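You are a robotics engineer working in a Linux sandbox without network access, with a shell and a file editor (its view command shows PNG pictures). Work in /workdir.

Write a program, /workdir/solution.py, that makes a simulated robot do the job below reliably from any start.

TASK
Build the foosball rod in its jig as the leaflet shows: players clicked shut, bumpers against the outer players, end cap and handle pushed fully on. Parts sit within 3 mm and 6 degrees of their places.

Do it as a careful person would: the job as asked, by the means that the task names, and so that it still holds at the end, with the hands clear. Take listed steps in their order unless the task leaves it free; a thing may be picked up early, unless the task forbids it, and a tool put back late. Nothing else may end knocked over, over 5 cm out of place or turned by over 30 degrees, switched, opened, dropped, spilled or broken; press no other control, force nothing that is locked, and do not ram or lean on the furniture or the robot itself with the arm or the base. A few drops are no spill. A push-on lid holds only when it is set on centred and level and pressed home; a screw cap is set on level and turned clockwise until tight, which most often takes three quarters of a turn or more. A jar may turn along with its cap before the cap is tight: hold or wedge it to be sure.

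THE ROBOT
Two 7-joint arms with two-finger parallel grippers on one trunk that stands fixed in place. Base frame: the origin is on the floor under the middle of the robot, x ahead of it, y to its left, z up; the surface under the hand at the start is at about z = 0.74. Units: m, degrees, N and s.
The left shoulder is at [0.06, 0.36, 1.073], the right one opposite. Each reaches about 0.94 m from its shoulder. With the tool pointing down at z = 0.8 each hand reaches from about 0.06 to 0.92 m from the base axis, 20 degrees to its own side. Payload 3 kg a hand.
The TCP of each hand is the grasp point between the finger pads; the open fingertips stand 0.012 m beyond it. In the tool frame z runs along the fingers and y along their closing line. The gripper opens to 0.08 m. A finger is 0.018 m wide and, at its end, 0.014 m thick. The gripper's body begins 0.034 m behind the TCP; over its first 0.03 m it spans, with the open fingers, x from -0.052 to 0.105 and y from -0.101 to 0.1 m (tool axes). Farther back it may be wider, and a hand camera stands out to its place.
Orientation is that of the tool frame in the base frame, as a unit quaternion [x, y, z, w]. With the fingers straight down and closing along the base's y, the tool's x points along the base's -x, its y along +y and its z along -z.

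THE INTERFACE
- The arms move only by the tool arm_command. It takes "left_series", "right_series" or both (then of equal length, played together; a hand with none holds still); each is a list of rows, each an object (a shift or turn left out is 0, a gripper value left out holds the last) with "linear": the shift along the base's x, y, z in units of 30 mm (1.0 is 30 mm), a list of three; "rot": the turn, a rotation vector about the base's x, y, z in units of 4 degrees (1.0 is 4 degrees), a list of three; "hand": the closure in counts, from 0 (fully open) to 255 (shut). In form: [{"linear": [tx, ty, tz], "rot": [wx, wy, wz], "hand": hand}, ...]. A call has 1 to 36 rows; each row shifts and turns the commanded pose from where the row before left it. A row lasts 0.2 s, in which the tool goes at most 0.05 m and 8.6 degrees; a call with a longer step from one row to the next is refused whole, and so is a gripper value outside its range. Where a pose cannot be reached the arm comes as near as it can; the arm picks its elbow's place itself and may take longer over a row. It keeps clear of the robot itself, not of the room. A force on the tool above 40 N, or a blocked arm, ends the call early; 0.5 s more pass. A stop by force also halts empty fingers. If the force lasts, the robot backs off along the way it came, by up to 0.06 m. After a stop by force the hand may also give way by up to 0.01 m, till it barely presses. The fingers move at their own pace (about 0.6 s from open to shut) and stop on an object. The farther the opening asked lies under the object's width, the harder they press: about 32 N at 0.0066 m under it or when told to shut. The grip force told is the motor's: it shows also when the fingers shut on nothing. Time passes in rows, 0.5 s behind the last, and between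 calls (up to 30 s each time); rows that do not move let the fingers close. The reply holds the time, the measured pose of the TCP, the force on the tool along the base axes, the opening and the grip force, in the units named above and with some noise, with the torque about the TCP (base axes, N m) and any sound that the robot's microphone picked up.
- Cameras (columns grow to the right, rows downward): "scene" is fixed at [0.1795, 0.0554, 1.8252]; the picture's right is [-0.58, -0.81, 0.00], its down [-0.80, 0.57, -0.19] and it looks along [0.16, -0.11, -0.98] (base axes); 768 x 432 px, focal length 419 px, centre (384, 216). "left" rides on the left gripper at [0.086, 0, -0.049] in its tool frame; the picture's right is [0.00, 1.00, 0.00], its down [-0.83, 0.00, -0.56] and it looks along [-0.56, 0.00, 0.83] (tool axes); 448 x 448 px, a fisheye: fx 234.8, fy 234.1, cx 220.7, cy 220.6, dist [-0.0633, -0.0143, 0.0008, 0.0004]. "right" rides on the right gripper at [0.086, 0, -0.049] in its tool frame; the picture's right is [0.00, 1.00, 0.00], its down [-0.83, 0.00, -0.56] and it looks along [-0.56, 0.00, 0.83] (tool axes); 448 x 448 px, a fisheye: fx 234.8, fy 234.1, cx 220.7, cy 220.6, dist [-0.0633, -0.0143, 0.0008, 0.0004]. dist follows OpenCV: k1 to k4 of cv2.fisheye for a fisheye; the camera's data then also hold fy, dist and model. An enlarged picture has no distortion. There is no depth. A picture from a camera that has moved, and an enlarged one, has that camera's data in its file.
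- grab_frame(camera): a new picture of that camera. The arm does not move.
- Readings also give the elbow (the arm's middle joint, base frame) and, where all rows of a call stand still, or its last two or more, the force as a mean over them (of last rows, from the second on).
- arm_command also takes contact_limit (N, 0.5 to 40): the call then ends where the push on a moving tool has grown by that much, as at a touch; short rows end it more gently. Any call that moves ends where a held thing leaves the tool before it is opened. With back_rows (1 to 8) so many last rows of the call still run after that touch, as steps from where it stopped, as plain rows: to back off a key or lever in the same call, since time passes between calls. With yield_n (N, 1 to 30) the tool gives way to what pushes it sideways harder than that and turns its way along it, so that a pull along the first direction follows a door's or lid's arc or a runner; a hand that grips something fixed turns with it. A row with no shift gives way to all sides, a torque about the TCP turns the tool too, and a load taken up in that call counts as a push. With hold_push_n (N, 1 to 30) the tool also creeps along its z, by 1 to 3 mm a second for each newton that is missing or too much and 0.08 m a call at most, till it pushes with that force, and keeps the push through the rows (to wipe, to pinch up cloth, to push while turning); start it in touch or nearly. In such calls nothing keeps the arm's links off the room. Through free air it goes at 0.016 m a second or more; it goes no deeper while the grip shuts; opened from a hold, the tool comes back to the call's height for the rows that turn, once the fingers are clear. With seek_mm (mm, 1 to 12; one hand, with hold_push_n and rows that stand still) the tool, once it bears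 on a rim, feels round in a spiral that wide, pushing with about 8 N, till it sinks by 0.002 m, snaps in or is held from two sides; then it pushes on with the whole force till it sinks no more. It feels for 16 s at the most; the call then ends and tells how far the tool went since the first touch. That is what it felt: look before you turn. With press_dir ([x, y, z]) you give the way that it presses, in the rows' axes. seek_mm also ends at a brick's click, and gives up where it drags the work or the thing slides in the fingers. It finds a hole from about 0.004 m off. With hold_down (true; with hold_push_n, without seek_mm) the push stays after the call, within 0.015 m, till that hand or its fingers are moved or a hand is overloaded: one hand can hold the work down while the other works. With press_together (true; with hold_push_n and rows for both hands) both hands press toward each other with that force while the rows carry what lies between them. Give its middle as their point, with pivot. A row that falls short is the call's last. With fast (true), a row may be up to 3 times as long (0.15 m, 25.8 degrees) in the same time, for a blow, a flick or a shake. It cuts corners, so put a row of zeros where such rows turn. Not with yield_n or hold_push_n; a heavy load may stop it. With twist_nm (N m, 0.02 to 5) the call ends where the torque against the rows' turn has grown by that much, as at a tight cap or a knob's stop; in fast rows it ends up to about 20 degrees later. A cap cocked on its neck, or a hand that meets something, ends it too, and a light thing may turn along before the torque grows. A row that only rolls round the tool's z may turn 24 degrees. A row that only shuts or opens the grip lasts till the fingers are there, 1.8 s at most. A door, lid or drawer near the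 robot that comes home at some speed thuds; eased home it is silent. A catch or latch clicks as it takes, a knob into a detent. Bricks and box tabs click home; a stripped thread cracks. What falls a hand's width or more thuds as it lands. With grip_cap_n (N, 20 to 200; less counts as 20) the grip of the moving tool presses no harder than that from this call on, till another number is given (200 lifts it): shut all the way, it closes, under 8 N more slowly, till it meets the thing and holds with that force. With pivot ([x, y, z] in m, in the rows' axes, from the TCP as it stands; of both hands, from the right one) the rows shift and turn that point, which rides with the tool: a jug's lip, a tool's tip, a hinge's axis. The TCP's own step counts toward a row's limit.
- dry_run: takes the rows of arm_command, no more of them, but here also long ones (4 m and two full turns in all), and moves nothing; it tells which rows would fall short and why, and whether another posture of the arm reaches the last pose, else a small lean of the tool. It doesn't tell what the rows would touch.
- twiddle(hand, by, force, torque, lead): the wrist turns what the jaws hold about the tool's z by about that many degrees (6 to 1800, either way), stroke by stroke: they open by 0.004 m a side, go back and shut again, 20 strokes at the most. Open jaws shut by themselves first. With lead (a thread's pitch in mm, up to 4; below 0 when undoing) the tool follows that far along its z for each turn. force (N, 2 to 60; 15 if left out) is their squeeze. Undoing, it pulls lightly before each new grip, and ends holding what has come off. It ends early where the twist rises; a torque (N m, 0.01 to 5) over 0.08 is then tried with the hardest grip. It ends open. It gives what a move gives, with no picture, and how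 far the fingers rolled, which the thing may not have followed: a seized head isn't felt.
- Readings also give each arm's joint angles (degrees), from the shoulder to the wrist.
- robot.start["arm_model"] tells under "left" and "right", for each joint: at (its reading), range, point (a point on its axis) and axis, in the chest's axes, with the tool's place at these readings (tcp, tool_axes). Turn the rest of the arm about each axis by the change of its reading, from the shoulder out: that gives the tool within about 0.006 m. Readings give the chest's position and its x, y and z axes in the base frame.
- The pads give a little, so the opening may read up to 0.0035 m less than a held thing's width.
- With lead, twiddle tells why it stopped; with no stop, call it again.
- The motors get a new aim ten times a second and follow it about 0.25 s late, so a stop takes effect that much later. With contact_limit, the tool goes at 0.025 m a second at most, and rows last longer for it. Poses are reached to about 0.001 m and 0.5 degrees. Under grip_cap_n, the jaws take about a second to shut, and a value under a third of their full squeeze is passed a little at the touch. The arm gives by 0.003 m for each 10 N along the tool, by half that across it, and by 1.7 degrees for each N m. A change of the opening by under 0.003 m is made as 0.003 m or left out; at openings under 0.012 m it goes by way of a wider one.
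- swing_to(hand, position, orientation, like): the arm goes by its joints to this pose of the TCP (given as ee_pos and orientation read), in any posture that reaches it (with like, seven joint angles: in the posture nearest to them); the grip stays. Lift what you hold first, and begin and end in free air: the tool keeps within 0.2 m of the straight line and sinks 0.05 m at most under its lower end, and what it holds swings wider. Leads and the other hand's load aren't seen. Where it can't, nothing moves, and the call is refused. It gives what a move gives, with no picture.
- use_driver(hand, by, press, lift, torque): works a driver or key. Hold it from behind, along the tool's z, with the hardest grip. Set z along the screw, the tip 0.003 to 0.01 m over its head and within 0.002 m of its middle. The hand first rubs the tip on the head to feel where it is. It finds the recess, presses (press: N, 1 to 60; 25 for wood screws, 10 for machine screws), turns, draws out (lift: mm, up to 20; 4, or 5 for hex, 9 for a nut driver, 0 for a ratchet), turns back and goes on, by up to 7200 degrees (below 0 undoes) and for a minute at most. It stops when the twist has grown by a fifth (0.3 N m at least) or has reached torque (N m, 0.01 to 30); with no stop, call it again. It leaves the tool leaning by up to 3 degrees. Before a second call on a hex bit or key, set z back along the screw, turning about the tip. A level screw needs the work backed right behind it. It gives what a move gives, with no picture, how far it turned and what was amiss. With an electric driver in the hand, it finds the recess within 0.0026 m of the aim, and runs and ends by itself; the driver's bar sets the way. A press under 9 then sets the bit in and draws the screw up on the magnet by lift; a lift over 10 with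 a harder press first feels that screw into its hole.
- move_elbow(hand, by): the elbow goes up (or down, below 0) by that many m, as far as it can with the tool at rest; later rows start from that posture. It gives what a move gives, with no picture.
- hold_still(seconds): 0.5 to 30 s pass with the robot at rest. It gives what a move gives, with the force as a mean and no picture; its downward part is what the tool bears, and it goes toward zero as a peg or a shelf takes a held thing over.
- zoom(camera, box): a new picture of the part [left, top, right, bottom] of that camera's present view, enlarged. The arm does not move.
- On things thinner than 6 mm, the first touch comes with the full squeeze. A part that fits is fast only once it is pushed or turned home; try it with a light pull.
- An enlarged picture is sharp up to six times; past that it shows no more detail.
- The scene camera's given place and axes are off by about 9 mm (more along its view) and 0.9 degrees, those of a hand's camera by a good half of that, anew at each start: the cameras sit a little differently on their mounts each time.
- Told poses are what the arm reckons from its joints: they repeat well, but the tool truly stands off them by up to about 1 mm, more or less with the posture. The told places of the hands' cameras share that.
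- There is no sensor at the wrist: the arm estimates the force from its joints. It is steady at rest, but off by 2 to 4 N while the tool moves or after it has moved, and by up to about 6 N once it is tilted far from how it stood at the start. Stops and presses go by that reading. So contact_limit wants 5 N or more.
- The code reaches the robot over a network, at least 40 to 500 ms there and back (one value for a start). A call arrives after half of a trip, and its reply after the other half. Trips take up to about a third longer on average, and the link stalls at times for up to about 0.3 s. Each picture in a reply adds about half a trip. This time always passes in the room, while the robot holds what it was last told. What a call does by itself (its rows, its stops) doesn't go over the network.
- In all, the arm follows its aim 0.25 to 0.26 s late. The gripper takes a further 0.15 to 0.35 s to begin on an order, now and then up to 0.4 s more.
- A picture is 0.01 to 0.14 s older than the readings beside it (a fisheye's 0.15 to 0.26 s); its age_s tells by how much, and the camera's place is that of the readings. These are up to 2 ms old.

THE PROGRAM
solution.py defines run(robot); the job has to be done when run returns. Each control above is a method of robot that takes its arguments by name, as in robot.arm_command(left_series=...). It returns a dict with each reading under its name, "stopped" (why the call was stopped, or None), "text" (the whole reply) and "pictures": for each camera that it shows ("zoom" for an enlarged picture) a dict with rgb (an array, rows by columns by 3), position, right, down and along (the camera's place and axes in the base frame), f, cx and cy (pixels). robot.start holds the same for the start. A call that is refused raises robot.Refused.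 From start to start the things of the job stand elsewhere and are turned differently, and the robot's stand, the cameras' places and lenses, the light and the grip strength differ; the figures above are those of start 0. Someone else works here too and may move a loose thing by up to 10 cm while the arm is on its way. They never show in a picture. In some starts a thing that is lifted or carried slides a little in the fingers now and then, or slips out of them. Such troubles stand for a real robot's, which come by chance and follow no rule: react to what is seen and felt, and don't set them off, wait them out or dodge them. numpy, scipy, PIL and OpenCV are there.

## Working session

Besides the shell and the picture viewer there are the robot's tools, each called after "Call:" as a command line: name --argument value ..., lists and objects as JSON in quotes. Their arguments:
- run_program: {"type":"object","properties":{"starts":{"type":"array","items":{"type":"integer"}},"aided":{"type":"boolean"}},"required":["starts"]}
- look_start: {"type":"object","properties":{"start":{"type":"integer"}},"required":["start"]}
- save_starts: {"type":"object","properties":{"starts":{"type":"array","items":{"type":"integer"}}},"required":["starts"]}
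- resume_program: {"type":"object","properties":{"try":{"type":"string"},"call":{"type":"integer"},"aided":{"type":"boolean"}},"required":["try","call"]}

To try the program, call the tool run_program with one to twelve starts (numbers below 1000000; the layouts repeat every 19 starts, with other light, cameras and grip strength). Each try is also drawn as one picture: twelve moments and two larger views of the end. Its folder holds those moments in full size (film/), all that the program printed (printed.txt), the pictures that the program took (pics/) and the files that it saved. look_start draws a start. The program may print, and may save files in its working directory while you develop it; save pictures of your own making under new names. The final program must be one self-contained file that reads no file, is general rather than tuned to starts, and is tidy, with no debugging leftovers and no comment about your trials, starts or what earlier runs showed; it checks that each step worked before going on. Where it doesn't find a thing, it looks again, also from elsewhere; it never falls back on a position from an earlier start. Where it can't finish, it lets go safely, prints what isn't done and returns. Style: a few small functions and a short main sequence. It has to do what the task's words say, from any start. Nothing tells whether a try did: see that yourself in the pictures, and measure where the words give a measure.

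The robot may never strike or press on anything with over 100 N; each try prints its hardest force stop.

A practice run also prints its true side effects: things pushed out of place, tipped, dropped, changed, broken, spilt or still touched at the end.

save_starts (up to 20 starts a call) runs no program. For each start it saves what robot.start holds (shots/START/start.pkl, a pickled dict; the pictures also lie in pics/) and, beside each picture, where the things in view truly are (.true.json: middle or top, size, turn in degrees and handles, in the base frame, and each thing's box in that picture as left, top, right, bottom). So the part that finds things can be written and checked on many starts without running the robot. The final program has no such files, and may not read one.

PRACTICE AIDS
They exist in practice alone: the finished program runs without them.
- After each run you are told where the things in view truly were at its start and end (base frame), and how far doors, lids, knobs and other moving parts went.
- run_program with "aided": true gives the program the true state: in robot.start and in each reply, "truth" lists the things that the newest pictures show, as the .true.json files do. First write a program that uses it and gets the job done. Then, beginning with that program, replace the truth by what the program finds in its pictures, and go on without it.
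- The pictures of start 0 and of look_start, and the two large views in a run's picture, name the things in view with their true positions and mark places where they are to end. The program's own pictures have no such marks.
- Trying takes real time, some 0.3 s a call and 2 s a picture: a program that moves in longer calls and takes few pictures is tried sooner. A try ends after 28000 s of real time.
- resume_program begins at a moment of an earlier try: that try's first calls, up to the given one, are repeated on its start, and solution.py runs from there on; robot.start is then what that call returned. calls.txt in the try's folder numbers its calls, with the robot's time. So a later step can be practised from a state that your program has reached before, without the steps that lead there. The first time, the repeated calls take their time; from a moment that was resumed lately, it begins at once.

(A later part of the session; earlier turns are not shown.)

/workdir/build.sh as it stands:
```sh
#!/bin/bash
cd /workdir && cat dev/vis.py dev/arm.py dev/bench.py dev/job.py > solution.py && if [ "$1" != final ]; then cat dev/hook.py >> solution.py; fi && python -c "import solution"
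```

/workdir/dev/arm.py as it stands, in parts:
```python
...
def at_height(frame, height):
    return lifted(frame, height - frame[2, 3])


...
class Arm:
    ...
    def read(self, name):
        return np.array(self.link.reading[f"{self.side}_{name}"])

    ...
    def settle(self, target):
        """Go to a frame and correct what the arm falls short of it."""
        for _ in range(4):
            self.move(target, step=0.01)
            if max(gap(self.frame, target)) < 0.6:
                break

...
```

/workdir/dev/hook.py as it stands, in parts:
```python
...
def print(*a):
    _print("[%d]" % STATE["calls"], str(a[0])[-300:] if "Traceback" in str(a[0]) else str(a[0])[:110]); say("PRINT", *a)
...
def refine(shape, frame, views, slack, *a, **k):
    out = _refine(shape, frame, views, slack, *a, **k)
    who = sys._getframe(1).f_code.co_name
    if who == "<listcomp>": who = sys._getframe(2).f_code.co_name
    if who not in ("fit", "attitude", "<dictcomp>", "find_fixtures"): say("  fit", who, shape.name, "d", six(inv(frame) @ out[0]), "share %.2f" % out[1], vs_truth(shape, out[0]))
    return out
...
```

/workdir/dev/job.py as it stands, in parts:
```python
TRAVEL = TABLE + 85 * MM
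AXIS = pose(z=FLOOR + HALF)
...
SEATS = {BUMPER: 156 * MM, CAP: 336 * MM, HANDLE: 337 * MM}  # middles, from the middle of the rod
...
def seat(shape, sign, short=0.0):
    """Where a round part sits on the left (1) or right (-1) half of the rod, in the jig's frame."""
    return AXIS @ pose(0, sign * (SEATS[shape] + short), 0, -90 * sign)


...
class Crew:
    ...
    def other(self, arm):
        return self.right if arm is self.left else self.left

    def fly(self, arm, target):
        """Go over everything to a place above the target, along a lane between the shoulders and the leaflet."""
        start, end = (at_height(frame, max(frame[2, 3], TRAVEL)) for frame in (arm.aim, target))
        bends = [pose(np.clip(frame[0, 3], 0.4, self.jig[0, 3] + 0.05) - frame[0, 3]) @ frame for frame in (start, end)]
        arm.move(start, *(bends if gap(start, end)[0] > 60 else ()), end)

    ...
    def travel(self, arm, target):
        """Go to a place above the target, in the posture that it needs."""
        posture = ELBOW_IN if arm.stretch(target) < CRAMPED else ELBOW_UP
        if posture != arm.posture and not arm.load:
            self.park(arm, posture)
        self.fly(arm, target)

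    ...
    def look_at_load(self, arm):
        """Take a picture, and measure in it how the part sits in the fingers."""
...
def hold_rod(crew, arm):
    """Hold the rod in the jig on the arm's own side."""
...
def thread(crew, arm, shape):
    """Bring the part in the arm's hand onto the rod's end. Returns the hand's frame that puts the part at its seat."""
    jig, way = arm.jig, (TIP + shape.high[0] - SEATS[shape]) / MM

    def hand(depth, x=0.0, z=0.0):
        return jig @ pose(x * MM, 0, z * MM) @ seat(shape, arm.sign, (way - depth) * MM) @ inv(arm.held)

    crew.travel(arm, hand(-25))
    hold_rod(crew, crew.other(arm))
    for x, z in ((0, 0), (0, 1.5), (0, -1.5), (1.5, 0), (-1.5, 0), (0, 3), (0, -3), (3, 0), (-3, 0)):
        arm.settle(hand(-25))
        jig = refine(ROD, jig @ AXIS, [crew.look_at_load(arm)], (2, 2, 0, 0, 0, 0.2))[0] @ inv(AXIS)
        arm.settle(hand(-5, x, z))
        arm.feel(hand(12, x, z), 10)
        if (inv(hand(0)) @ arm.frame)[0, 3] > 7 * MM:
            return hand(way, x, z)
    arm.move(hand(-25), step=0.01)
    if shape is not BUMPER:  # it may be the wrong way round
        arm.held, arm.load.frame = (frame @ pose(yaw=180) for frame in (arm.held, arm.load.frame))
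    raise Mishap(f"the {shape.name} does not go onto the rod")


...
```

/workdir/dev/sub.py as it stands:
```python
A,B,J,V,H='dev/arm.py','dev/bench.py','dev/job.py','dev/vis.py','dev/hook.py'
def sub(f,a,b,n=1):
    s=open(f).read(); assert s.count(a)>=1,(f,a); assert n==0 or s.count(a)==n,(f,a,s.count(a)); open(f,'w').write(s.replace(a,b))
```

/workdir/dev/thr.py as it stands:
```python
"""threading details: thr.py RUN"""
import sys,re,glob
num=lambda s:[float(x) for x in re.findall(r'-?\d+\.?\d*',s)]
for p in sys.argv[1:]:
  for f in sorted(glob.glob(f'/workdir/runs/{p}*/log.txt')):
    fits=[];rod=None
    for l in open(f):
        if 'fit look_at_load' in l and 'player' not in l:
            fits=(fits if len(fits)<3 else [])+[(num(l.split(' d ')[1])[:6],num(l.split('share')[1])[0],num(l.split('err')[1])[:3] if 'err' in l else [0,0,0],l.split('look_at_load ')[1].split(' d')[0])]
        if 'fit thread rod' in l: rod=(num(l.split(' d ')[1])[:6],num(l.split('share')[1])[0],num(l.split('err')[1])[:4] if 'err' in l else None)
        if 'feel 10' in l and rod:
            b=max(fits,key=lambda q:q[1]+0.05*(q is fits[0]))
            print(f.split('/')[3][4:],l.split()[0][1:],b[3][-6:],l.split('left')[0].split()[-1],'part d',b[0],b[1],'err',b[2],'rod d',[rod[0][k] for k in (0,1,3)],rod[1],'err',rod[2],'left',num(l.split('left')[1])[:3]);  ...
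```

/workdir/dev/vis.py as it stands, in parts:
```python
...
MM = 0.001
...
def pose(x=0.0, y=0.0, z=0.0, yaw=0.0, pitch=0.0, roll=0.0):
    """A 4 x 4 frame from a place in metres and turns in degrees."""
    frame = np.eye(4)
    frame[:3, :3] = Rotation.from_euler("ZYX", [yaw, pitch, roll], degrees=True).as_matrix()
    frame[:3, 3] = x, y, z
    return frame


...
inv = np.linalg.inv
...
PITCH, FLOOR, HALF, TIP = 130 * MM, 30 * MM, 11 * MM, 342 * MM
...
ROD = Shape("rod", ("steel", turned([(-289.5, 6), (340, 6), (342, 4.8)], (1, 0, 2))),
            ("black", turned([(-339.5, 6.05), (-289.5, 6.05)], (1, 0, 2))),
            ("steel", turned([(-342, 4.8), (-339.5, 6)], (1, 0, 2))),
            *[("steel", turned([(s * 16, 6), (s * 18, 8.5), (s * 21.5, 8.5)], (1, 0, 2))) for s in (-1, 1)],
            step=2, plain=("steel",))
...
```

```bash
cd /workdir && python dev/thr.py 039 040 047 048 049 055 | python -c "
import sys,re,numpy as np,collections
D=collections.defaultdict(list); last=None
for l in sys.stdin:
    w=l.split(); key=(w[2],w[3]); n=lambda s:[float(x) for x in re.findall(r'-?\d+\.?\d*',s)]
    e=n(l.split('err')[1])[:3]; r=n(l.split('rod d')[1])[3]; left=n(l.split('left')[1])
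    if last!=(w[0],key): D[key].append(e+[r,left[0]>-5])
    last=(w[0],key)
for k,v in D.items(): v=np.array(v,float); print(k,len(v),'err,rodshare,first-try mean',v.mean(0).round(2),'sd',v.std(0).round(2)[:3])
"; cat > /tmp/e.py <<'E'
exec(open('dev/sub.py').read())
sub(J,'''    jig, way = arm.jig, (TIP + shape.high[0] - SEATS[shape]) / MM

    def hand(depth, x=0.0, z=0.0):
        return jig @ pose(x * MM, 0, z * MM) @ seat(shape, arm.sign, (way - depth) * MM) @ inv(arm.held)

    crew.travel(arm, hand(-25))
    hold_rod(crew, crew.other(arm))
    for x, z in ((0, 0), (0, 1.5), (0, -1.5), (1.5, 0), (-1.5, 0), (0, 3), (0, -3), (3, 0), (-3, 0)):
        arm.settle(hand(-25))
        jig = refine(ROD, jig @ AXIS, [crew.look_at_load(arm)], (2, 2, 0, 0, 0, 0.2))[0] @ inv(AXIS)
        arm.settle(hand(-5, x, z))
''','''    jig, way = arm.jig, (TIP + shape.high[0] - SEATS[shape]) / MM

    def hand(depth, x=0.0, z=0.0):
        return jig @ pose(x * MM, 0, z * MM) @ seat(shape, arm.sign, (way - depth) * MM) @ inv(arm.held)

    crew.travel(arm, at_height(hand(85 + shape.high[0] / MM), TRAVEL))
    hold_rod(crew, crew.other(arm))
    jig = refine(ROD, jig @ AXIS, [crew.look_at_load(arm)], (0.7, 2, 0, 0, 0, 0.5))[0] @ inv(AXIS)
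    crew.fly(arm, hand(-25))
    for x, z in ((0, 0), (0, 1.5), (0, -1.5), *product((1.5, -1.5), (0.8, -0.8)), (0, 3), (3, 0), (-3, 0), (0, -3)):
        arm.settle(hand(-25))
        crew.look_at_load(arm)
        arm.settle(hand(-5, x, z))
''')
E
python /tmp/e.py && ./build.sh
```

```text
('bumper', 'l') 32 err,rodshare,first-try mean [0.21 0.69 0.8  0.75 1.  ] sd [0.61 0.89 0.34]
('bumper', 'r') 32 err,rodshare,first-try mean [-0.11 -0.87  0.85  0.35  0.88] sd [0.45 0.75 0.38]
('nd', 'cap') 32 err,rodshare,first-try mean [ 0.24 -0.92  0.04  0.76  1.  ] sd [0.63 0.85 0.4 ]
('handle', 'r') 32 err,rodshare,first-try mean [-0.03 -0.64  0.12  0.04  0.78] sd [0.57 0.65 0.48]
```

```bash
cd /workdir && ls && wc -l dev/*.py solution.py
```

```text
build.sh
dev
lg.sh
pics
runs
shots
solution.py
st.sh
start0
tab.py
   175 dev/arm.py
    44 dev/base0.py
   316 dev/bench.py
     8 dev/cal0.py
    17 dev/col.py
    13 dev/data.py
    25 dev/dbg.py
    29 dev/ex.py
    44 dev/exp1.py
    19 dev/exp10.py
    24 dev/exp11.py
    21 dev/exp12.py
    46 dev/exp13.py
    39 dev/exp14.py
    23 dev/exp15.py
    27 dev/exp16.py
    17 dev/exp17.py
    33 dev/exp18.py
    30 dev/exp19.py
    19 dev/exp2.py
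    18 dev/exp20.py
    21 dev/exp21.py
    35 dev/exp3.py
    23 dev/exp4.py
    88 dev/exp5.py
    36 dev/exp6.py
    41 dev/exp7.py
    22 dev/exp8.py
    24 dev/exp9.py
    23 dev/expbase.py
    14 dev/hand.py
   111 dev/hook.py
    51 dev/jigfit.py
   649 dev/job.py
    32 dev/lay.py
    15 dev/meas.py
    17 dev/meas2.py
    18 dev/mont.py
    26 dev/off.py
    53 dev/plan.py
    36 dev/rep.py
    12 dev/shot.py
    12 dev/slips.py
    22 dev/stat.py
     3 dev/sub.py
    17 dev/sum.py
    32 dev/t1.py
    31 dev/t2.py
    18 dev/t3.py
    24 dev/t4.py
    13 dev/thr.py
   349 dev/vis.py
  1600 solution.py
  4455 total
```

```bash
cd /workdir && cat dev/job.py
```

```text
TRAVEL = TABLE + 85 * MM
AXIS = pose(z=FLOOR + HALF)
NESTS = [pose(0, k * PITCH, FLOOR) for k in (-1, 0, 1)]
SEATS = {BUMPER: 156 * MM, CAP: 336 * MM, HANDLE: 337 * MM}  # middles, from the middle of the rod
CALIBRATION = ((0.13, 0.2, -150, 15), (0.1, 0.24, -85, 0), (0.0, 0.22, -50, 10),  # y, distance, yaw, pitch
               (-0.02, 0.19, 0, -5), (0.07, 0.27, 0, 20), (0.14, 0.19, 35, 5))
SURVEY = (0.2, 0.25, 0.38, 0, -3), (0.02, 0.16, 0.34, 0, 17), (0.03, 0.45, 0.34, 0, 17)  # x, y, distance, yaw, pitch
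SEARCH = [(x, y, 0.27, yaw, 5) for yaw in (0, -60) for y in (0.4, 0.25, 0.52, 0.05) for x in (-0.08, 0.13)]
Plan = namedtuple("Plan", "thing pick spot")


def seat(shape, sign, short=0.0):
    """Where a round part sits on the left (1) or right (-1) half of the rod, in the jig's frame."""
    return AXIS @ pose(0, sign * (SEATS[shape] + short), 0, -90 * sign)


def open_lookouts(arm, frames, relief):
    """Those of the frames that the arm can get to with room to spare."""
    return [frame for frame in frames if arm.reaches(frame) and relief.clears(lifted(frame, -0.02), underside(0, 80))]


class Crew:
    """The two arms at the bench: how they get around, look, and handle loose parts."""

    def __init__(self, robot):
        self.link, self.bench = Link(robot), None
        self.arms = self.left, self.right = Arm(self.link, "left"), Arm(self.link, "right")
        self.jig = pose(0.42, 0, TABLE)
        self.setbacks = 0  # mishaps in the present step

    def other(self, arm):
        return self.right if arm is self.left else self.left

    def fly(self, arm, target):
        """Go over everything to a place above the target, along a lane between the shoulders and the leaflet."""
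        start, end = (at_height(frame, max(frame[2, 3], TRAVEL)) for frame in (arm.aim, target))
        bends = [pose(np.clip(frame[0, 3], 0.4, self.jig[0, 3] + 0.05) - frame[0, 3]) @ frame for frame in (start, end)]
        arm.move(start, *(bends if gap(start, end)[0] > 60 else ()), end)

    def park(self, arm, posture=ELBOW_UP):
        spot = pose(0.42, np.clip(self.jig[1, 3] + 0.6 * arm.sign, -0.62, 0.62), 0.98)
        if gap(arm.frame, spot)[0] > 10:
            self.fly(arm, spot)
        if not arm.load:
            arm.take_posture(posture)

    def travel(self, arm, target):
        """Go to a place above the target, in the posture that it needs."""
        posture = ELBOW_IN if arm.stretch(target) < CRAMPED else ELBOW_UP
        if posture != arm.posture and not arm.load:
            self.park(arm, posture)
        self.fly(arm, target)

    def view(self, arm, frame):
        self.park(self.other(arm))
        self.travel(arm, frame)
        if arm.read("gripper_width") < 0.07:
            arm.grip(0.08)
        return arm.look()

    def find_jig(self, arm):
        for y in np.roll((-0.05, 0.15, 0.05), self.setbacks):
            view = self.view(arm, gaze((0.52, y * arm.sign, TABLE), 0.38, 0, 5))
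            frame = search(JIG, [view], pose(0.42, 0, TABLE), 18 * MM, range(-21, 22, 3), 5 * MM)[0][1]
            frame, share, _ = refine(JIG, frame, [view], (20, 20, 0, 0, 0, 3), reaches=(10, 6, 4, 2, 1.5))
            if share > 0.3:
                return frame
        raise Mishap("the jig was not seen")

    def calibrate(self, arm):
        """Find the jig and the camera's true place on the hand together, from views all round."""
        self.park(arm)
        arm.mount = np.eye(4)
        self.jig = arm.jig = self.left.jig if arm is self.right else self.find_jig(arm)
        frames = [gaze(apply(self.jig, [-0.01, y * arm.sign, 0.025]), distance, yaw * arm.sign, pitch)
                  for y, distance, yaw, pitch in CALIBRATION]
        views = [self.view(arm, frame) for frame in frames if arm.stretch(frame) < 0.76]
        for reaches in ((12, 9, 6, 4, 3), (3, 2, 1.2, 0.8)):
            arm.jig, share, mount = refine(JIG, arm.jig, views, (20, 20, 0, 0, 0, 3), (5, 5, 5, 0.6, 0.6, 0.6), reaches)
            arm.mount = arm.mount @ mount
            for view in views:
                view.frame = view.frame @ mount
        if share < 0.55 - 0.03 * self.setbacks:
            raise Mishap("the views of the jig disagree")
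        self.jig = arm.jig

    def lookout(self, arm, x, y, distance, yaw, pitch):
        return gaze(apply(self.jig, [x, y * arm.sign, 0]), distance, yaw * arm.sign, pitch)

    def survey(self):
        aside = pose(0, 0.02 * (self.setbacks % 3), -0.02 * (self.setbacks % 2))
        views = [self.view(arm, aside @ self.lookout(arm, *place)) for arm in self.arms[::-1] for place in SURVEY]
        self.bench = Bench(self.jig)
        self.bench.find_fixtures(views)
        self.bench.observe(views)
        for thing in self.bench.loose:
            thing.sure = True

    def examine(self, thing):
        """Look at a part closely from all the sides that one arm can get to."""
        relief = Relief(self.bench.others(thing), 10)
        sides = [[gaze(thing.middle, 0.19, yaw, pitch) for pitch in (12, 30, -8)] for yaw in range(0, 360, 72)]
        frames = {arm: [frame for side in sides for frame in open_lookouts(arm, side, relief)[:1]] for arm in self.arms}
        arm = max(self.arms, key=lambda arm: min(len(frames[arm]), 3) - abs(arm.stretch(thing.frame) - 0.5))
        if not frames[arm]:
            return self.bench.lose(thing)
        self.bench.examine(thing, [self.view(arm, frame) for frame in sorted(frames[arm], key=arm.twist)])

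    def tidy(self):
        """Examine the parts that are not sure, and set right those that do not lie flat on the table."""
        for _ in range(10):
            if unsure := [thing for thing in self.bench.loose if not thing.sure]:
                self.examine(unsure[0])
            elif not any(self.set_right(thing) for thing in self.bench.loose if thing.stray):
                return

    def parts(self, shape):
        """The loose parts of a kind. Looks all round while one is missing, and a little for missing parts of other kinds."""
        self.tidy()
        relief, views = Relief(self.bench.others(), 10), []
        lookouts = [(arm, self.lookout(arm, *place)) for place in SEARCH for arm in self.arms]
        for arm, frame in sorted(lookouts, key=lambda lookout: gap(lookout[1], self.bench.lost_at)[0]):
            missing = self.bench.missing()
            if not missing or (shape not in missing and len(views) >= 3):
                break
            if open_lookouts(arm, [frame], relief):
                views.append(self.view(arm, frame))
                self.bench.observe(views[-1:], keen=True)
                self.tidy()
        if not self.bench.parts(shape):
            raise Unfinished(f"no {shape.name} is to be seen")
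        return self.bench.parts(shape)

    def take(self, thing, pick):
        """Pick a part up, making sure on the way down that it still lies as planned."""
        (arm, grip, _), shape, thing.sure = pick, thing.shape, False
        self.park(self.other(arm))
        self.travel(arm, thing.frame @ grip.frame)
        arm.grip(grip.opening * MM)
        self.bench.observe([arm.look()])
        room = Room(self.bench.others(thing), 2)
        slide = room.slide(thing, arm, grip)
        if thing not in self.bench.loose or thing.shape is not shape or slide is None or not room.admits(arm, thing.frame, grip):
            raise Mishap(f"the {shape.name} does not lie as expected")
        arm.move(at_height(thing.frame @ grip.frame, TRAVEL), lifted(thing.frame @ grip.frame, 25 * MM))
        view = arm.look()
        view.hide(ROD, self.bench.rod.frame)
        thing.frame, share, _ = refine(shape, thing.frame, [view], (3, 3, 0, 0, 0, 4))
        if share < 0.3 or thing.shows(view, view.maps) < 0.25:
            self.bench.lose(thing)
            raise Mishap(f"the {shape.name} is no longer under the hand")
        arm.grasp(thing.frame @ grip.frame, grip.width)
        self.bench.loose.remove(thing)
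        arm.load, arm.held, thing.frame = thing, inv(grip.frame), pose(*slide) @ thing.frame
        free = lifted(thing.frame @ grip.frame, 2.5 * MM)
        arm.move(lifted(arm.aim, 2.5 * MM), free, step=6 * MM)
        arm.move(at_height(free, TRAVEL))

    def let_go(self, arm):
        """Open the fingers gently, and lift the hand."""
        if arm.load:
            arm.load.frame = arm.frame @ arm.held
        arm.load, width = None, arm.read("gripper_width")
        arm.grip(min(0.08, width + 5 * MM))
        arm.grip(min(0.08, width + 12 * MM))
        arm.move(at_height(arm.aim, max(arm.aim[2, 3], TRAVEL)))

    def give_up(self, arm):
        """Put a part that leaves the fingers in the air on the map, below the hand."""
        shape, arm.load = arm.load.shape, None
        if shape is not ROD:
            self.bench.loose.append(Thing(shape.kind, self.bench.rested(shape.kind, arm.frame @ arm.held @ shape.tilt)))

    def lay_down(self, arm, spot):
        target = spot @ inv(arm.held)
        self.travel(arm, target)
        arm.move(lifted(target, 22 * MM))
        if arm.feel(lifted(target, 0.3 * MM), 6):
            arm.move(lifted(arm.frame, 1 * MM))
        self.bench.loose.append(arm.load)
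        self.let_go(arm)
        self.bench.observe([arm.look()])

    def hand_over(self, arm):
        """Turn a player half over by passing it to the other hand, both hands lying level. Returns how that one holds it."""
        taker, thing = self.other(arm), arm.load
        along, width = (-57, 22) if inv(arm.held @ thing.shape.tilt)[0, 3] > -15 * MM else (12, 30)
        grip = Grip(pose(along * MM, 0, 13.3 * MM, 180 * (arm.held[0, 0] < 0)), width, width + 24)
        station = pose(0.47, 0, 0.95, roll=-90 * arm.sign)
        target = station @ pose(*apply(arm.held, core(thing.shape, along)) * [1, 0, 1], roll=180) @ pose(z=7.8 * MM)
        rests = {hand: pose(0.47, 0.25 * hand.sign, 0.95) for hand in self.arms}
        for hand, frame in ((arm, station), (taker, target @ pose(z=50 * MM))):
            self.travel(hand, rests[hand])
            hand.move(frame)
        taker.grip(grip.opening * MM)
        taker.grasp(target, width)
        thing.shape = thing.shape.kind
        taker.load, taker.held, arm.load = thing, inv(grip.frame), None
        arm.grip(0.05)
        for hand in (arm, taker):
            hand.move(hand.aim @ pose(z=50 * MM), rests[hand])
        self.park(arm)
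        return Pick(taker, grip, None)

    def tip_out(self, arm, lean):
        """Lean the hand over a free place until the part that it holds topples as it is let go. Tells whether it found one."""
        thing, room = arm.load, Room(self.bench.others() + self.finished_build(), 6)
        hand, apron = underside(0, 50), sheet((-45, -45), (45, 45), 1)
        lowest = apply(lean, np.vstack([hand, apply(arm.held, np.vstack(thing.shape.solids))]))[:, 2].min()
        for place, yaw in product(self.places(thing), (-90, 90, 0)):
            target = lifted(pose(*place, yaw * arm.sign), 2 * MM - lowest) @ lean
            if (self.is_free(room, pose(*place), apron) and room.all.clears(target, hand)
                    and arm.reaches(target) and arm.stretch(target) > CRAMPED + 0.05):
                above = at_height(target, TRAVEL + 0.03)
                self.travel(arm, levelled(above))
                arm.move(above, lifted(target, 15 * MM))
                arm.feel(target, 6)
                self.give_up(arm)
                arm.grip(0.05)
                arm.move(arm.aim @ pose(z=40 * MM), above, levelled(above), step=0.015)
                return True
        return False

    def drag(self, thing):
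        """Draw a part that no hand can grip to where one can, with the fingertips on top of it. Tells whether there was a way."""
        tight, roomy, points = Room(self.bench.others(thing), 2), Room(self.bench.others(thing), 10), thing.points
        middle = thing.middle * [1, 1, 0]
        sole = lifted(pose(*middle), thing.frame[2, 3] + thing.shape.low[2] + 3 * MM), (points[::3] - middle) * [0.6, 0.6, 0]
        tops = [lifted(pose(*middle, *turn), points[:, 2].max() + 12 * MM) for turn in ((0, 0), (-90, 0), (90, 0), (0, 20), (0, 32))]
        for length, yaw in product((0.02, 0.035, 0.06, 0.1), range(0, 360, 30)):
            way = [pose(*apply(pose(yaw=yaw), [shift, 0, 0])) for shift in np.linspace(0, length, 7)]
            moved = Thing(thing.shape, way[-1] @ thing.frame)
            hands = ((arm, top) for top, arm in product(tops, self.arms) if arm.reaches(top) and arm.reaches(way[-1] @ top)
                     and all(tight.all.clears(shift @ top, underside(-8, 0)) for shift in way[2:]))
            arm, top = next(hands, (None, None))
            if (arm and all(tight.walls.clears(shift @ sole[0], sole[1]) for shift in way[2:])
                    and (moved.frame - self.jig)[0, 3] > -0.15 and any(roomy.picks(moved, self.arms, False))):
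                self.park(self.other(arm))
                self.travel(arm, top)
                arm.grip(0)
                arm.move(lifted(top, 12 * MM))
                thing.frame, thing.sure = moved.frame, False
                if arm.feel(lifted(top, -10 * MM), 6):
                    top = lifted(arm.frame, -2.5 * MM)
                    arm.move(top, way[-1] @ top, step=4 * MM, touch=20)
                arm.move(at_height(arm.aim, TRAVEL))
                return True
        return False

    def set_right(self, thing):
        """Leave a stray part lying better. Tells whether a hand could get at it."""
        arms = sorted(self.arms, key=lambda arm: abs(arm.stretch(thing.frame) - 0.5))
        picks = (pick for leeway in (6, 4, 2) for pick in Room(self.bench.others(thing), leeway).picks(thing, arms, False))
        if (pick := next(islice(cycle(picks), self.setbacks // 2, None), None)) is None:
            return self.drag(thing)
        self.take(thing, pick)
        along, _, up = thing.shape.tilt[2, :3]
        if pick.arm.posture is ELBOW_UP:
            if abs(up) < 0.6 and (abs(along) > 0.8 or thing.shape.kind in (BACK, FRONT)):
                if self.tip_out(pick.arm, pose(pitch=60) if abs(along) > 0.8 else pose(roll=32)):
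                    return True
            elif up < 0 and thing.shape.kind in (BACK, FRONT):
                pick = self.hand_over(pick.arm)
        spots = (self.free_spot(thing, pick, self.arms, margin) for margin in (22, 12, 5))
        self.lay_down(pick.arm, next((spot for spot in spots if spot is not None), thing.frame))
        return True

    def finished_build(self):
        """What will stand on the jig while the round parts are fetched."""
        return [Thing(ROD, self.jig @ AXIS), *(Thing(FRONT, self.jig @ nest @ pose(z=HALF)) for nest in NESTS),
                *(Thing(BUMPER, self.jig @ seat(BUMPER, sign)) for sign in (1, -1))]

    def in_lane(self, thing):
        """Whether a part stands up into the way of the rod, or of what is slid onto it."""
        x, _, z = apply(inv(self.jig), thing.points).T
        return ((abs(x) < 45 * MM) & (z > 29.5 * MM)).any()
< truncated lines 279-323 >
...re = True
        return plan

    def fetch(self, shape, goal, builders):
        """Pick up a part of a kind so that it can be built in at the goal. Returns the arm that holds it."""
        builders = [arm for arm in builders if arm.reaches(goal @ usual_grip(shape).frame)] or builders
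        for skip in (self.setbacks // 2, 0, 0):
            things = sorted(self.parts(shape), key=lambda thing: gap(thing.frame, goal)[0])
            plan = self.follow(chain(self.direct_plans(things, goal, builders), self.relay_plans(things, builders)), skip)
            if plan is None and not any(map(self.drag, things)):
                for thing in things:
                    self.bench.lose(thing)
                break
            if plan and plan.spot is None:
                return plan.pick.arm
        raise Mishap(f"there is no way to take a {shape.name}")

    def look_at_load(self, arm):
        """Take a picture, and measure in it how the part sits in the fingers."""
        view, shape = arm.look(), arm.load.shape
        fits = [refine(shape, arm.frame @ arm.held @ pose(x * MM), [view], (3, 1, 2, 1, 3, 1)) for x in (0, -6, 6)]
        frame, share, _ = max(fits, key=lambda fit: fit[1] + 0.05 * (fit is fits[0]))
        if share < 0.2:
            raise Mishap(f"the {shape.name} is not seen in the fingers")
        arm.held = inv(arm.frame) @ frame
        view.hide(shape, frame)
        return view

    def jig_in(self, arm, view):
        """The jig's frame as one picture shows it."""
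        for thing in (*self.bench.built, self.bench.rod):
            view.hide(thing.shape, thing.frame)
        return refine(JIG, arm.jig, [view], (2, 2, 1, 0, 0, 0.3), reaches=(3, 2, 1.2, 0.8))[0]

    def recover(self):
        """Put what is held back where it came from, and lift both hands clear."""
        for arm in self.arms:
            if arm.load and not arm.holds():
                self.give_up(arm)
            if not arm.load:
                self.let_go(arm)
        for arm in self.arms:
            if arm.load and arm.load.shape is not ROD:
                self.park(self.other(arm))
                self.lay_down(arm, arm.load.frame)
        if not any(arm.load for arm in self.arms):
            for arm in self.arms:
                self.park(arm)

    def attempt(self, what, step, *arguments):
        """Do a step, and do it again after a mishap. Tells whether it got done."""
        for self.setbacks in range(12):
            try:
                if self.setbacks:
                    self.recover()
                step(self, *arguments)
                return True
            except Mishap as mishap:
                print(f"{what}: {mishap}")
            except Unfinished as reason:
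                print(f"{what}: {reason}")
                break
        return False

    def retire(self):
        self.recover()
        for arm in self.arms:
            self.park(arm)


def set_player(crew, shape, place):
    """Fetch a player half and set it down at a place on the jig. Returns the arm and the part."""
    arm = crew.fetch(shape, crew.jig @ place, crew.arms)
    for x, y in ((0, 0), (1.2, 0), (-1.2, 0), (0, 1), (0, -1)):
        crew.travel(arm, arm.jig @ place @ inv(arm.held))
        arm.move(lifted(arm.jig @ place @ inv(arm.held), 17 * MM))
        target = crew.jig_in(arm, crew.look_at_load(arm)) @ place @ pose(x * MM, y * MM) @ inv(arm.held)
        arm.settle(lifted(target, 8 * MM))
        arm.feel(lifted(target, -3 * MM), 7)
        if (arm.frame - target)[2, 3] < 2.5 * MM:
            crew.bench.loose.append(arm.load)
            arm.load.sure = True
            crew.let_go(arm)
            return arm, crew.bench.loose[-1]
    raise Mishap(f"the {shape.name} does not go into its place")


def confirm(crew, arm, thing, place):
    """Look whether a player half sits at its place on the jig, and count it as built in."""
    arm.move(lifted(arm.jig @ place @ usual_grip(thing.shape).frame, 35 * MM))
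    view = arm.look()
    frame, share, _ = refine(thing.shape, arm.jig @ place, [view], (2, 2, 2, 2, 2, 3))
    view.hide(thing.shape, frame)
    distance, angle = gap(frame, crew.jig_in(arm, view) @ place)
    if share < 0.3 or distance > 3 or angle > 4:
        raise Mishap(f"the {thing.shape.name} does not sit in its place")
    build_in(crew, thing, place)


def build_in(crew, thing, place):
    crew.bench.loose.remove(thing)
    crew.bench.built.append(Thing(thing.shape, crew.jig @ place))


def lay_back(crew, nest):
    confirm(crew, *set_player(crew, BACK, nest), nest)


def click_front(crew, nest):
    """Set a front on a back, and press it with the shut fingers until it clicks."""
    place, clicks = nest @ pose(z=HALF), crew.link.clicks
    arm, thing = set_player(crew, FRONT, place)
    arm.grip(0)
    for x in (-3, 8, -12):
        top = arm.jig @ place @ pose(x * MM, 0, HALF + 12 * MM)
        arm.move(lifted(top, 10 * MM))
        arm.feel(lifted(top, -12 * MM), 30)
        arm.move(lifted(top, 20 * MM))
        if crew.link.clicks > clicks:
            return build_in(crew, thing, place)
    raise Mishap("the front has not clicked shut")


def clear_lane(crew):
    """Move aside the parts that the rod would hit or shut in once it lies in the jig."""
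    def builders(thing):
        return crew.arms if thing.shape is FRONT else [crew.left if (thing.frame - crew.jig)[1, 3] > 0 else crew.right]

    def in_the_way(thing):
        room = Room(crew.bench.others(thing, crew.bench.rod) + crew.finished_build(), 5)
        return crew.in_lane(thing) or all(pick.slide.any() for pick in room.picks(thing, builders(thing), True))

    for shape in (HANDLE, CAP, BUMPER, FRONT):
        for _ in range(COUNTS[shape] + 1):
            plans = (plan for thing in filter(in_the_way, crew.parts(shape)) for plan in crew.relay_plans([thing], builders(thing)))
            if not crew.follow(plans, crew.setbacks // 2):
                break
    if any(map(crew.in_lane, crew.bench.loose)):
        raise Mishap("a part still lies in the rod's way")


def rod_hold(crew, arm):
    """The hand's frame, in the rod's, for carrying the rod from where it lies to the jig."""
    room = Room(crew.bench.others(crew.bench.rod), 6)
    for lean, along in product((0, 10, 18), (280, 260, 300, 320, 185, 168)):
        grip = Grip(pose(0, arm.sign * along * MM, 0, pitch=-lean) @ pose(z=3.5 * MM, yaw=-90 * arm.sign), 12, 34)
        if all(room.admits(arm, frame, grip) for frame in (crew.bench.rod.frame, arm.jig @ AXIS)):
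            return grip.frame
    raise Mishap("there is no room for a hand at the rod")


def carry_rod(crew, *frames, step=0.012, touch=None):
    """Lead the rod through frames with both hands."""
    frames = [crew.bench.rod.frame, *frames]
    way = [frame for start, end in zip(frames, frames[1:]) for frame in crew.left.steps(start, end, step)]
    touched = crew.link.play({arm: [frame @ inv(arm.held) for frame in way] for arm in crew.arms}, touch)
    crew.bench.rod.frame = lifted(frames[-1], np.mean([(arm.frame @ arm.held - frames[-1])[2, 3] for arm in crew.arms]))
    return touched


def grip_rod(crew):
    rod = crew.bench.rod
    holds = {arm: rod_hold(crew, arm) for arm in crew.arms}
    crew.park(crew.right)
    for arm, hold in holds.items():
        crew.travel(arm, rod.frame @ hold)
        arm.grip(0.034)
        arm.move(lifted(rod.frame @ hold, 40 * MM))
    views = [arm.look() for arm in crew.arms]
    rod.frame, share, _ = refine(ROD, rod.frame, views, (3, 8, 0, 0, 0, 0.5), reaches=(8, 5, 3, 2, 1.2, 0.8))
    if share < 0.3:
        raise Mishap("the rod does not lie as expected")
    for arm, hold in holds.items():
        arm.grasp(rod.frame @ hold, 12)
    for arm, hold in holds.items():
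        arm.load, arm.held = rod, inv(hold)


def lay_rod(crew):
    if not crew.left.load:
        grip_rod(crew)
    rod, bed = crew.bench.rod, crew.jig @ AXIS
    carry_rod(crew, *(at_height(frame, TABLE + 66 * MM) for frame in (rod.frame, bed)))
    for shift in (0, 1.5, -1.5, 3, -3):
        carry_rod(crew, lifted(bed, 14 * MM))
        misses = []
        for arm in crew.arms:
            view = arm.look()
            seen = refine(ROD, arm.frame @ arm.held, [view], (1, 4, 0, 0, 0, 0.2))[0]
            misses.append((inv(crew.jig_in(arm, view)) @ seen @ inv(arm.held))[:2, 3] - inv(arm.held)[:2, 3])
        along = np.mean(misses, axis=0)[1] + shift * MM
        for arm, miss in zip(crew.arms, misses):
            arm.held = inv(arm.frame) @ rod.frame @ pose(miss[0], along)
        carry_rod(crew, lifted(bed, 9 * MM), step=3 * MM)
        carry_rod(crew, lifted(bed, -1 * MM), step=2 * MM, touch=8)
        if (rod.frame - bed)[2, 3] < 2 * MM:
            break
    else:
        raise Mishap("the rod does not sink into the backs")
    for arm in crew.arms:
        arm.load = None
    crew.link.grip(crew.arms, 0.028)
    crew.link.play({arm: [lifted(arm.aim, z * MM) for z in (10, 25, 42)] for arm in crew.arms})
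    rod.frame = bed


def hold_rod(crew, arm):
    """Hold the rod in the jig on the arm's own side."""
    hold = pose(0, arm.sign * 215 * MM, 3.5 * MM, -90 * arm.sign)
    crew.travel(arm, arm.jig @ AXIS @ hold)
    arm.grip(0.034)
    arm.move(lifted(arm.jig @ AXIS @ hold, 25 * MM))
    arm.grasp(refine(ROD, arm.jig @ AXIS, [arm.look()], (2, 2, 0, 0, 0, 0.2))[0] @ hold, 12)


def thread(crew, arm, shape):
    """Bring the part in the arm's hand onto the rod's end. Returns the hand's frame that puts the part at its seat."""
    jig, way = arm.jig, (TIP + shape.high[0] - SEATS[shape]) / MM

    def hand(depth, x=0.0, z=0.0):
        return jig @ pose(x * MM, 0, z * MM) @ seat(shape, arm.sign, (way - depth) * MM) @ inv(arm.held)

    crew.travel(arm, at_height(hand(85 + shape.high[0] / MM), TRAVEL))
    hold_rod(crew, crew.other(arm))
    jig = refine(ROD, jig @ AXIS, [crew.look_at_load(arm)], (0.7, 2, 0, 0, 0, 0.5))[0] @ inv(AXIS)
    crew.fly(arm, hand(-25))
    for x, z in ((0, 0), (0, 1.5), (0, -1.5), *product((1.5, -1.5), (0.8, -0.8)), (0, 3), (3, 0), (-3, 0), (0, -3)):
        arm.settle(hand(-25))
        crew.look_at_load(arm)
        arm.settle(hand(-5, x, z))
        arm.feel(hand(12, x, z), 10)
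        if (inv(hand(0)) @ arm.frame)[0, 3] > 7 * MM:
            return hand(way, x, z)
    arm.move(hand(-25), step=0.01)
    if shape is not BUMPER:  # it may be the wrong way round
        arm.held, arm.load.frame = (frame @ pose(yaw=180) for frame in (arm.held, arm.load.frame))
    raise Mishap(f"the {shape.name} does not go onto the rod")


def threaded(crew, shape, arm):
    """The part of this kind that the map has on the arm's half of the rod, or None."""
    return next((thing for thing in crew.bench.built if thing.shape is shape and (thing.frame - crew.jig)[1, 3] * arm.sign > 0), None)


def still_on(crew, arm, thing):
    """Look for a part along the arm's half of the rod, and bring the map up to date. Tells whether it is there."""
    view, shape = crew.view(arm, crew.lookout(arm, 0.02, 0.27, 0.27, 0, 5)), thing.shape
    places = [Thing(shape, arm.jig @ seat(shape, arm.sign, short)) for short in np.arange(0, TIP + shape.high[0] - SEATS[shape], 2 * MM)]
    best = max(places, key=lambda place: place.shows(view, view.maps))
    if best.shows(view, view.maps) > (0.75 if shape is BUMPER else 0.5):
        thing.frame = best.frame
        return True
    crew.bench.built.remove(thing)
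    crew.bench.lost_at = thing.frame
    return False


def slide_on(crew, shape, arm):
    """Slide a round part onto the arm's end of the rod while the other hand holds the rod, unless it is on already."""
    thing, goal = threaded(crew, shape, arm), crew.jig @ seat(shape, arm.sign)
    if thing and (not crew.setbacks or still_on(crew, arm, thing)):
        return
    crew.fetch(shape, goal, [arm])
    crew.bench.built.append(thing := Thing(shape, goal))
    home = thread(crew, arm, shape)
    for _ in range(4):
        arm.move(home @ pose(1 * MM), step=4 * MM, touch=10)
        if (inv(home) @ arm.frame)[0, 3] > -2.5 * MM:
            break
    thing.frame = arm.frame @ arm.held
    crew.let_go(arm)
    crew.let_go(crew.other(arm))


def press_home(crew, shapes, opening, force):
    """Push a part from each end towards the middle with the sides of the fingers, and feel that both stop at their seats."""
    homes = {}
    for arm, shape in zip(crew.arms, shapes):
        homes[arm] = home = arm.jig @ seat(shape, arm.sign) @ pose(shape.low[0] - 9 * MM, 0, 3.5 * MM)
        short = abs((threaded(crew, shape, arm).frame - crew.jig)[1, 3]) - SEATS[shape]
        start = home @ pose(-short - 15 * MM)
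        crew.travel(arm, start)
        arm.grip(opening)
        arm.settle(lifted(start, 22 * MM))
        if arm.move(start, step=4 * MM, touch=8):
            raise Mishap(f"the fingers met something behind the {shape.name}")
        arm.move(home @ pose(-4 * MM), step=3 * MM, touch=8)
    ways = {arm: np.linspace((inv(home) @ arm.aim)[0, 3], 0.38 * force * MM, 14) for arm, home in homes.items()}
    crew.link.play({arm: [home @ pose(x) for x in ways[arm]] for arm, home in homes.items()}, force + 4)
    depths = {arm: (inv(home) @ arm.frame)[0, 3] for arm, home in homes.items()}
    crew.link.play({arm: [home @ pose(depths[arm] + x * MM) for x in (3, 0, -3, -8, -12)] for arm, home in homes.items()})
    crew.link.play({arm: [lifted(arm.aim, z * MM) for z in (5, 20, 42)] for arm in crew.arms})
    if abs(np.mean(list(depths.values()))) > 1.6 * MM:
        raise Mishap("they do not stop at their seats")
    for arm, shape in zip(crew.arms, shapes):
        threaded(crew, shape, arm).frame = crew.jig @ seat(shape, arm.sign)


def fit_bumpers(crew):
    for arm in crew.arms:
        slide_on(crew, BUMPER, arm)
    press_home(crew, (BUMPER, BUMPER), 0.018, 12)


def fit_ends(crew):
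    slide_on(crew, CAP, crew.left)
    slide_on(crew, HANDLE, crew.right)
    press_home(crew, (CAP, HANDLE), 0, 31)
    if crew.link.clicks < 4 and crew.setbacks < 3:
        raise Mishap("the handle has not snapped on")
    press_home(crew, (BUMPER, BUMPER), 0.018, 12)
    cap = threaded(crew, CAP, crew.left)
    if not still_on(crew, crew.left, cap) or gap(cap.frame, crew.left.jig @ seat(CAP, 1))[0] > 5:
        raise Mishap("the end cap has slid from its seat")


def run(robot):
    crew = Crew(robot)
    steps = [*(("finding the jig", Crew.calibrate, arm) for arm in crew.arms), ("finding the parts", Crew.survey),
             *(("player back", lay_back, nest) for nest in NESTS),
             ("making room for the rod", clear_lane), ("rod", lay_rod),
             *(("player front", click_front, nest) for nest in NESTS[::-1]),
             ("bumpers", fit_bumpers), ("end cap and handle", fit_ends)]
    while steps and crew.attempt(*steps[0]):
        steps.pop(0)
    crew.attempt("clearing the hands", Crew.retire)
    print("Not done: " + ", ".join(step[0] for step in steps) if steps else "The foosball rod is built.")
```

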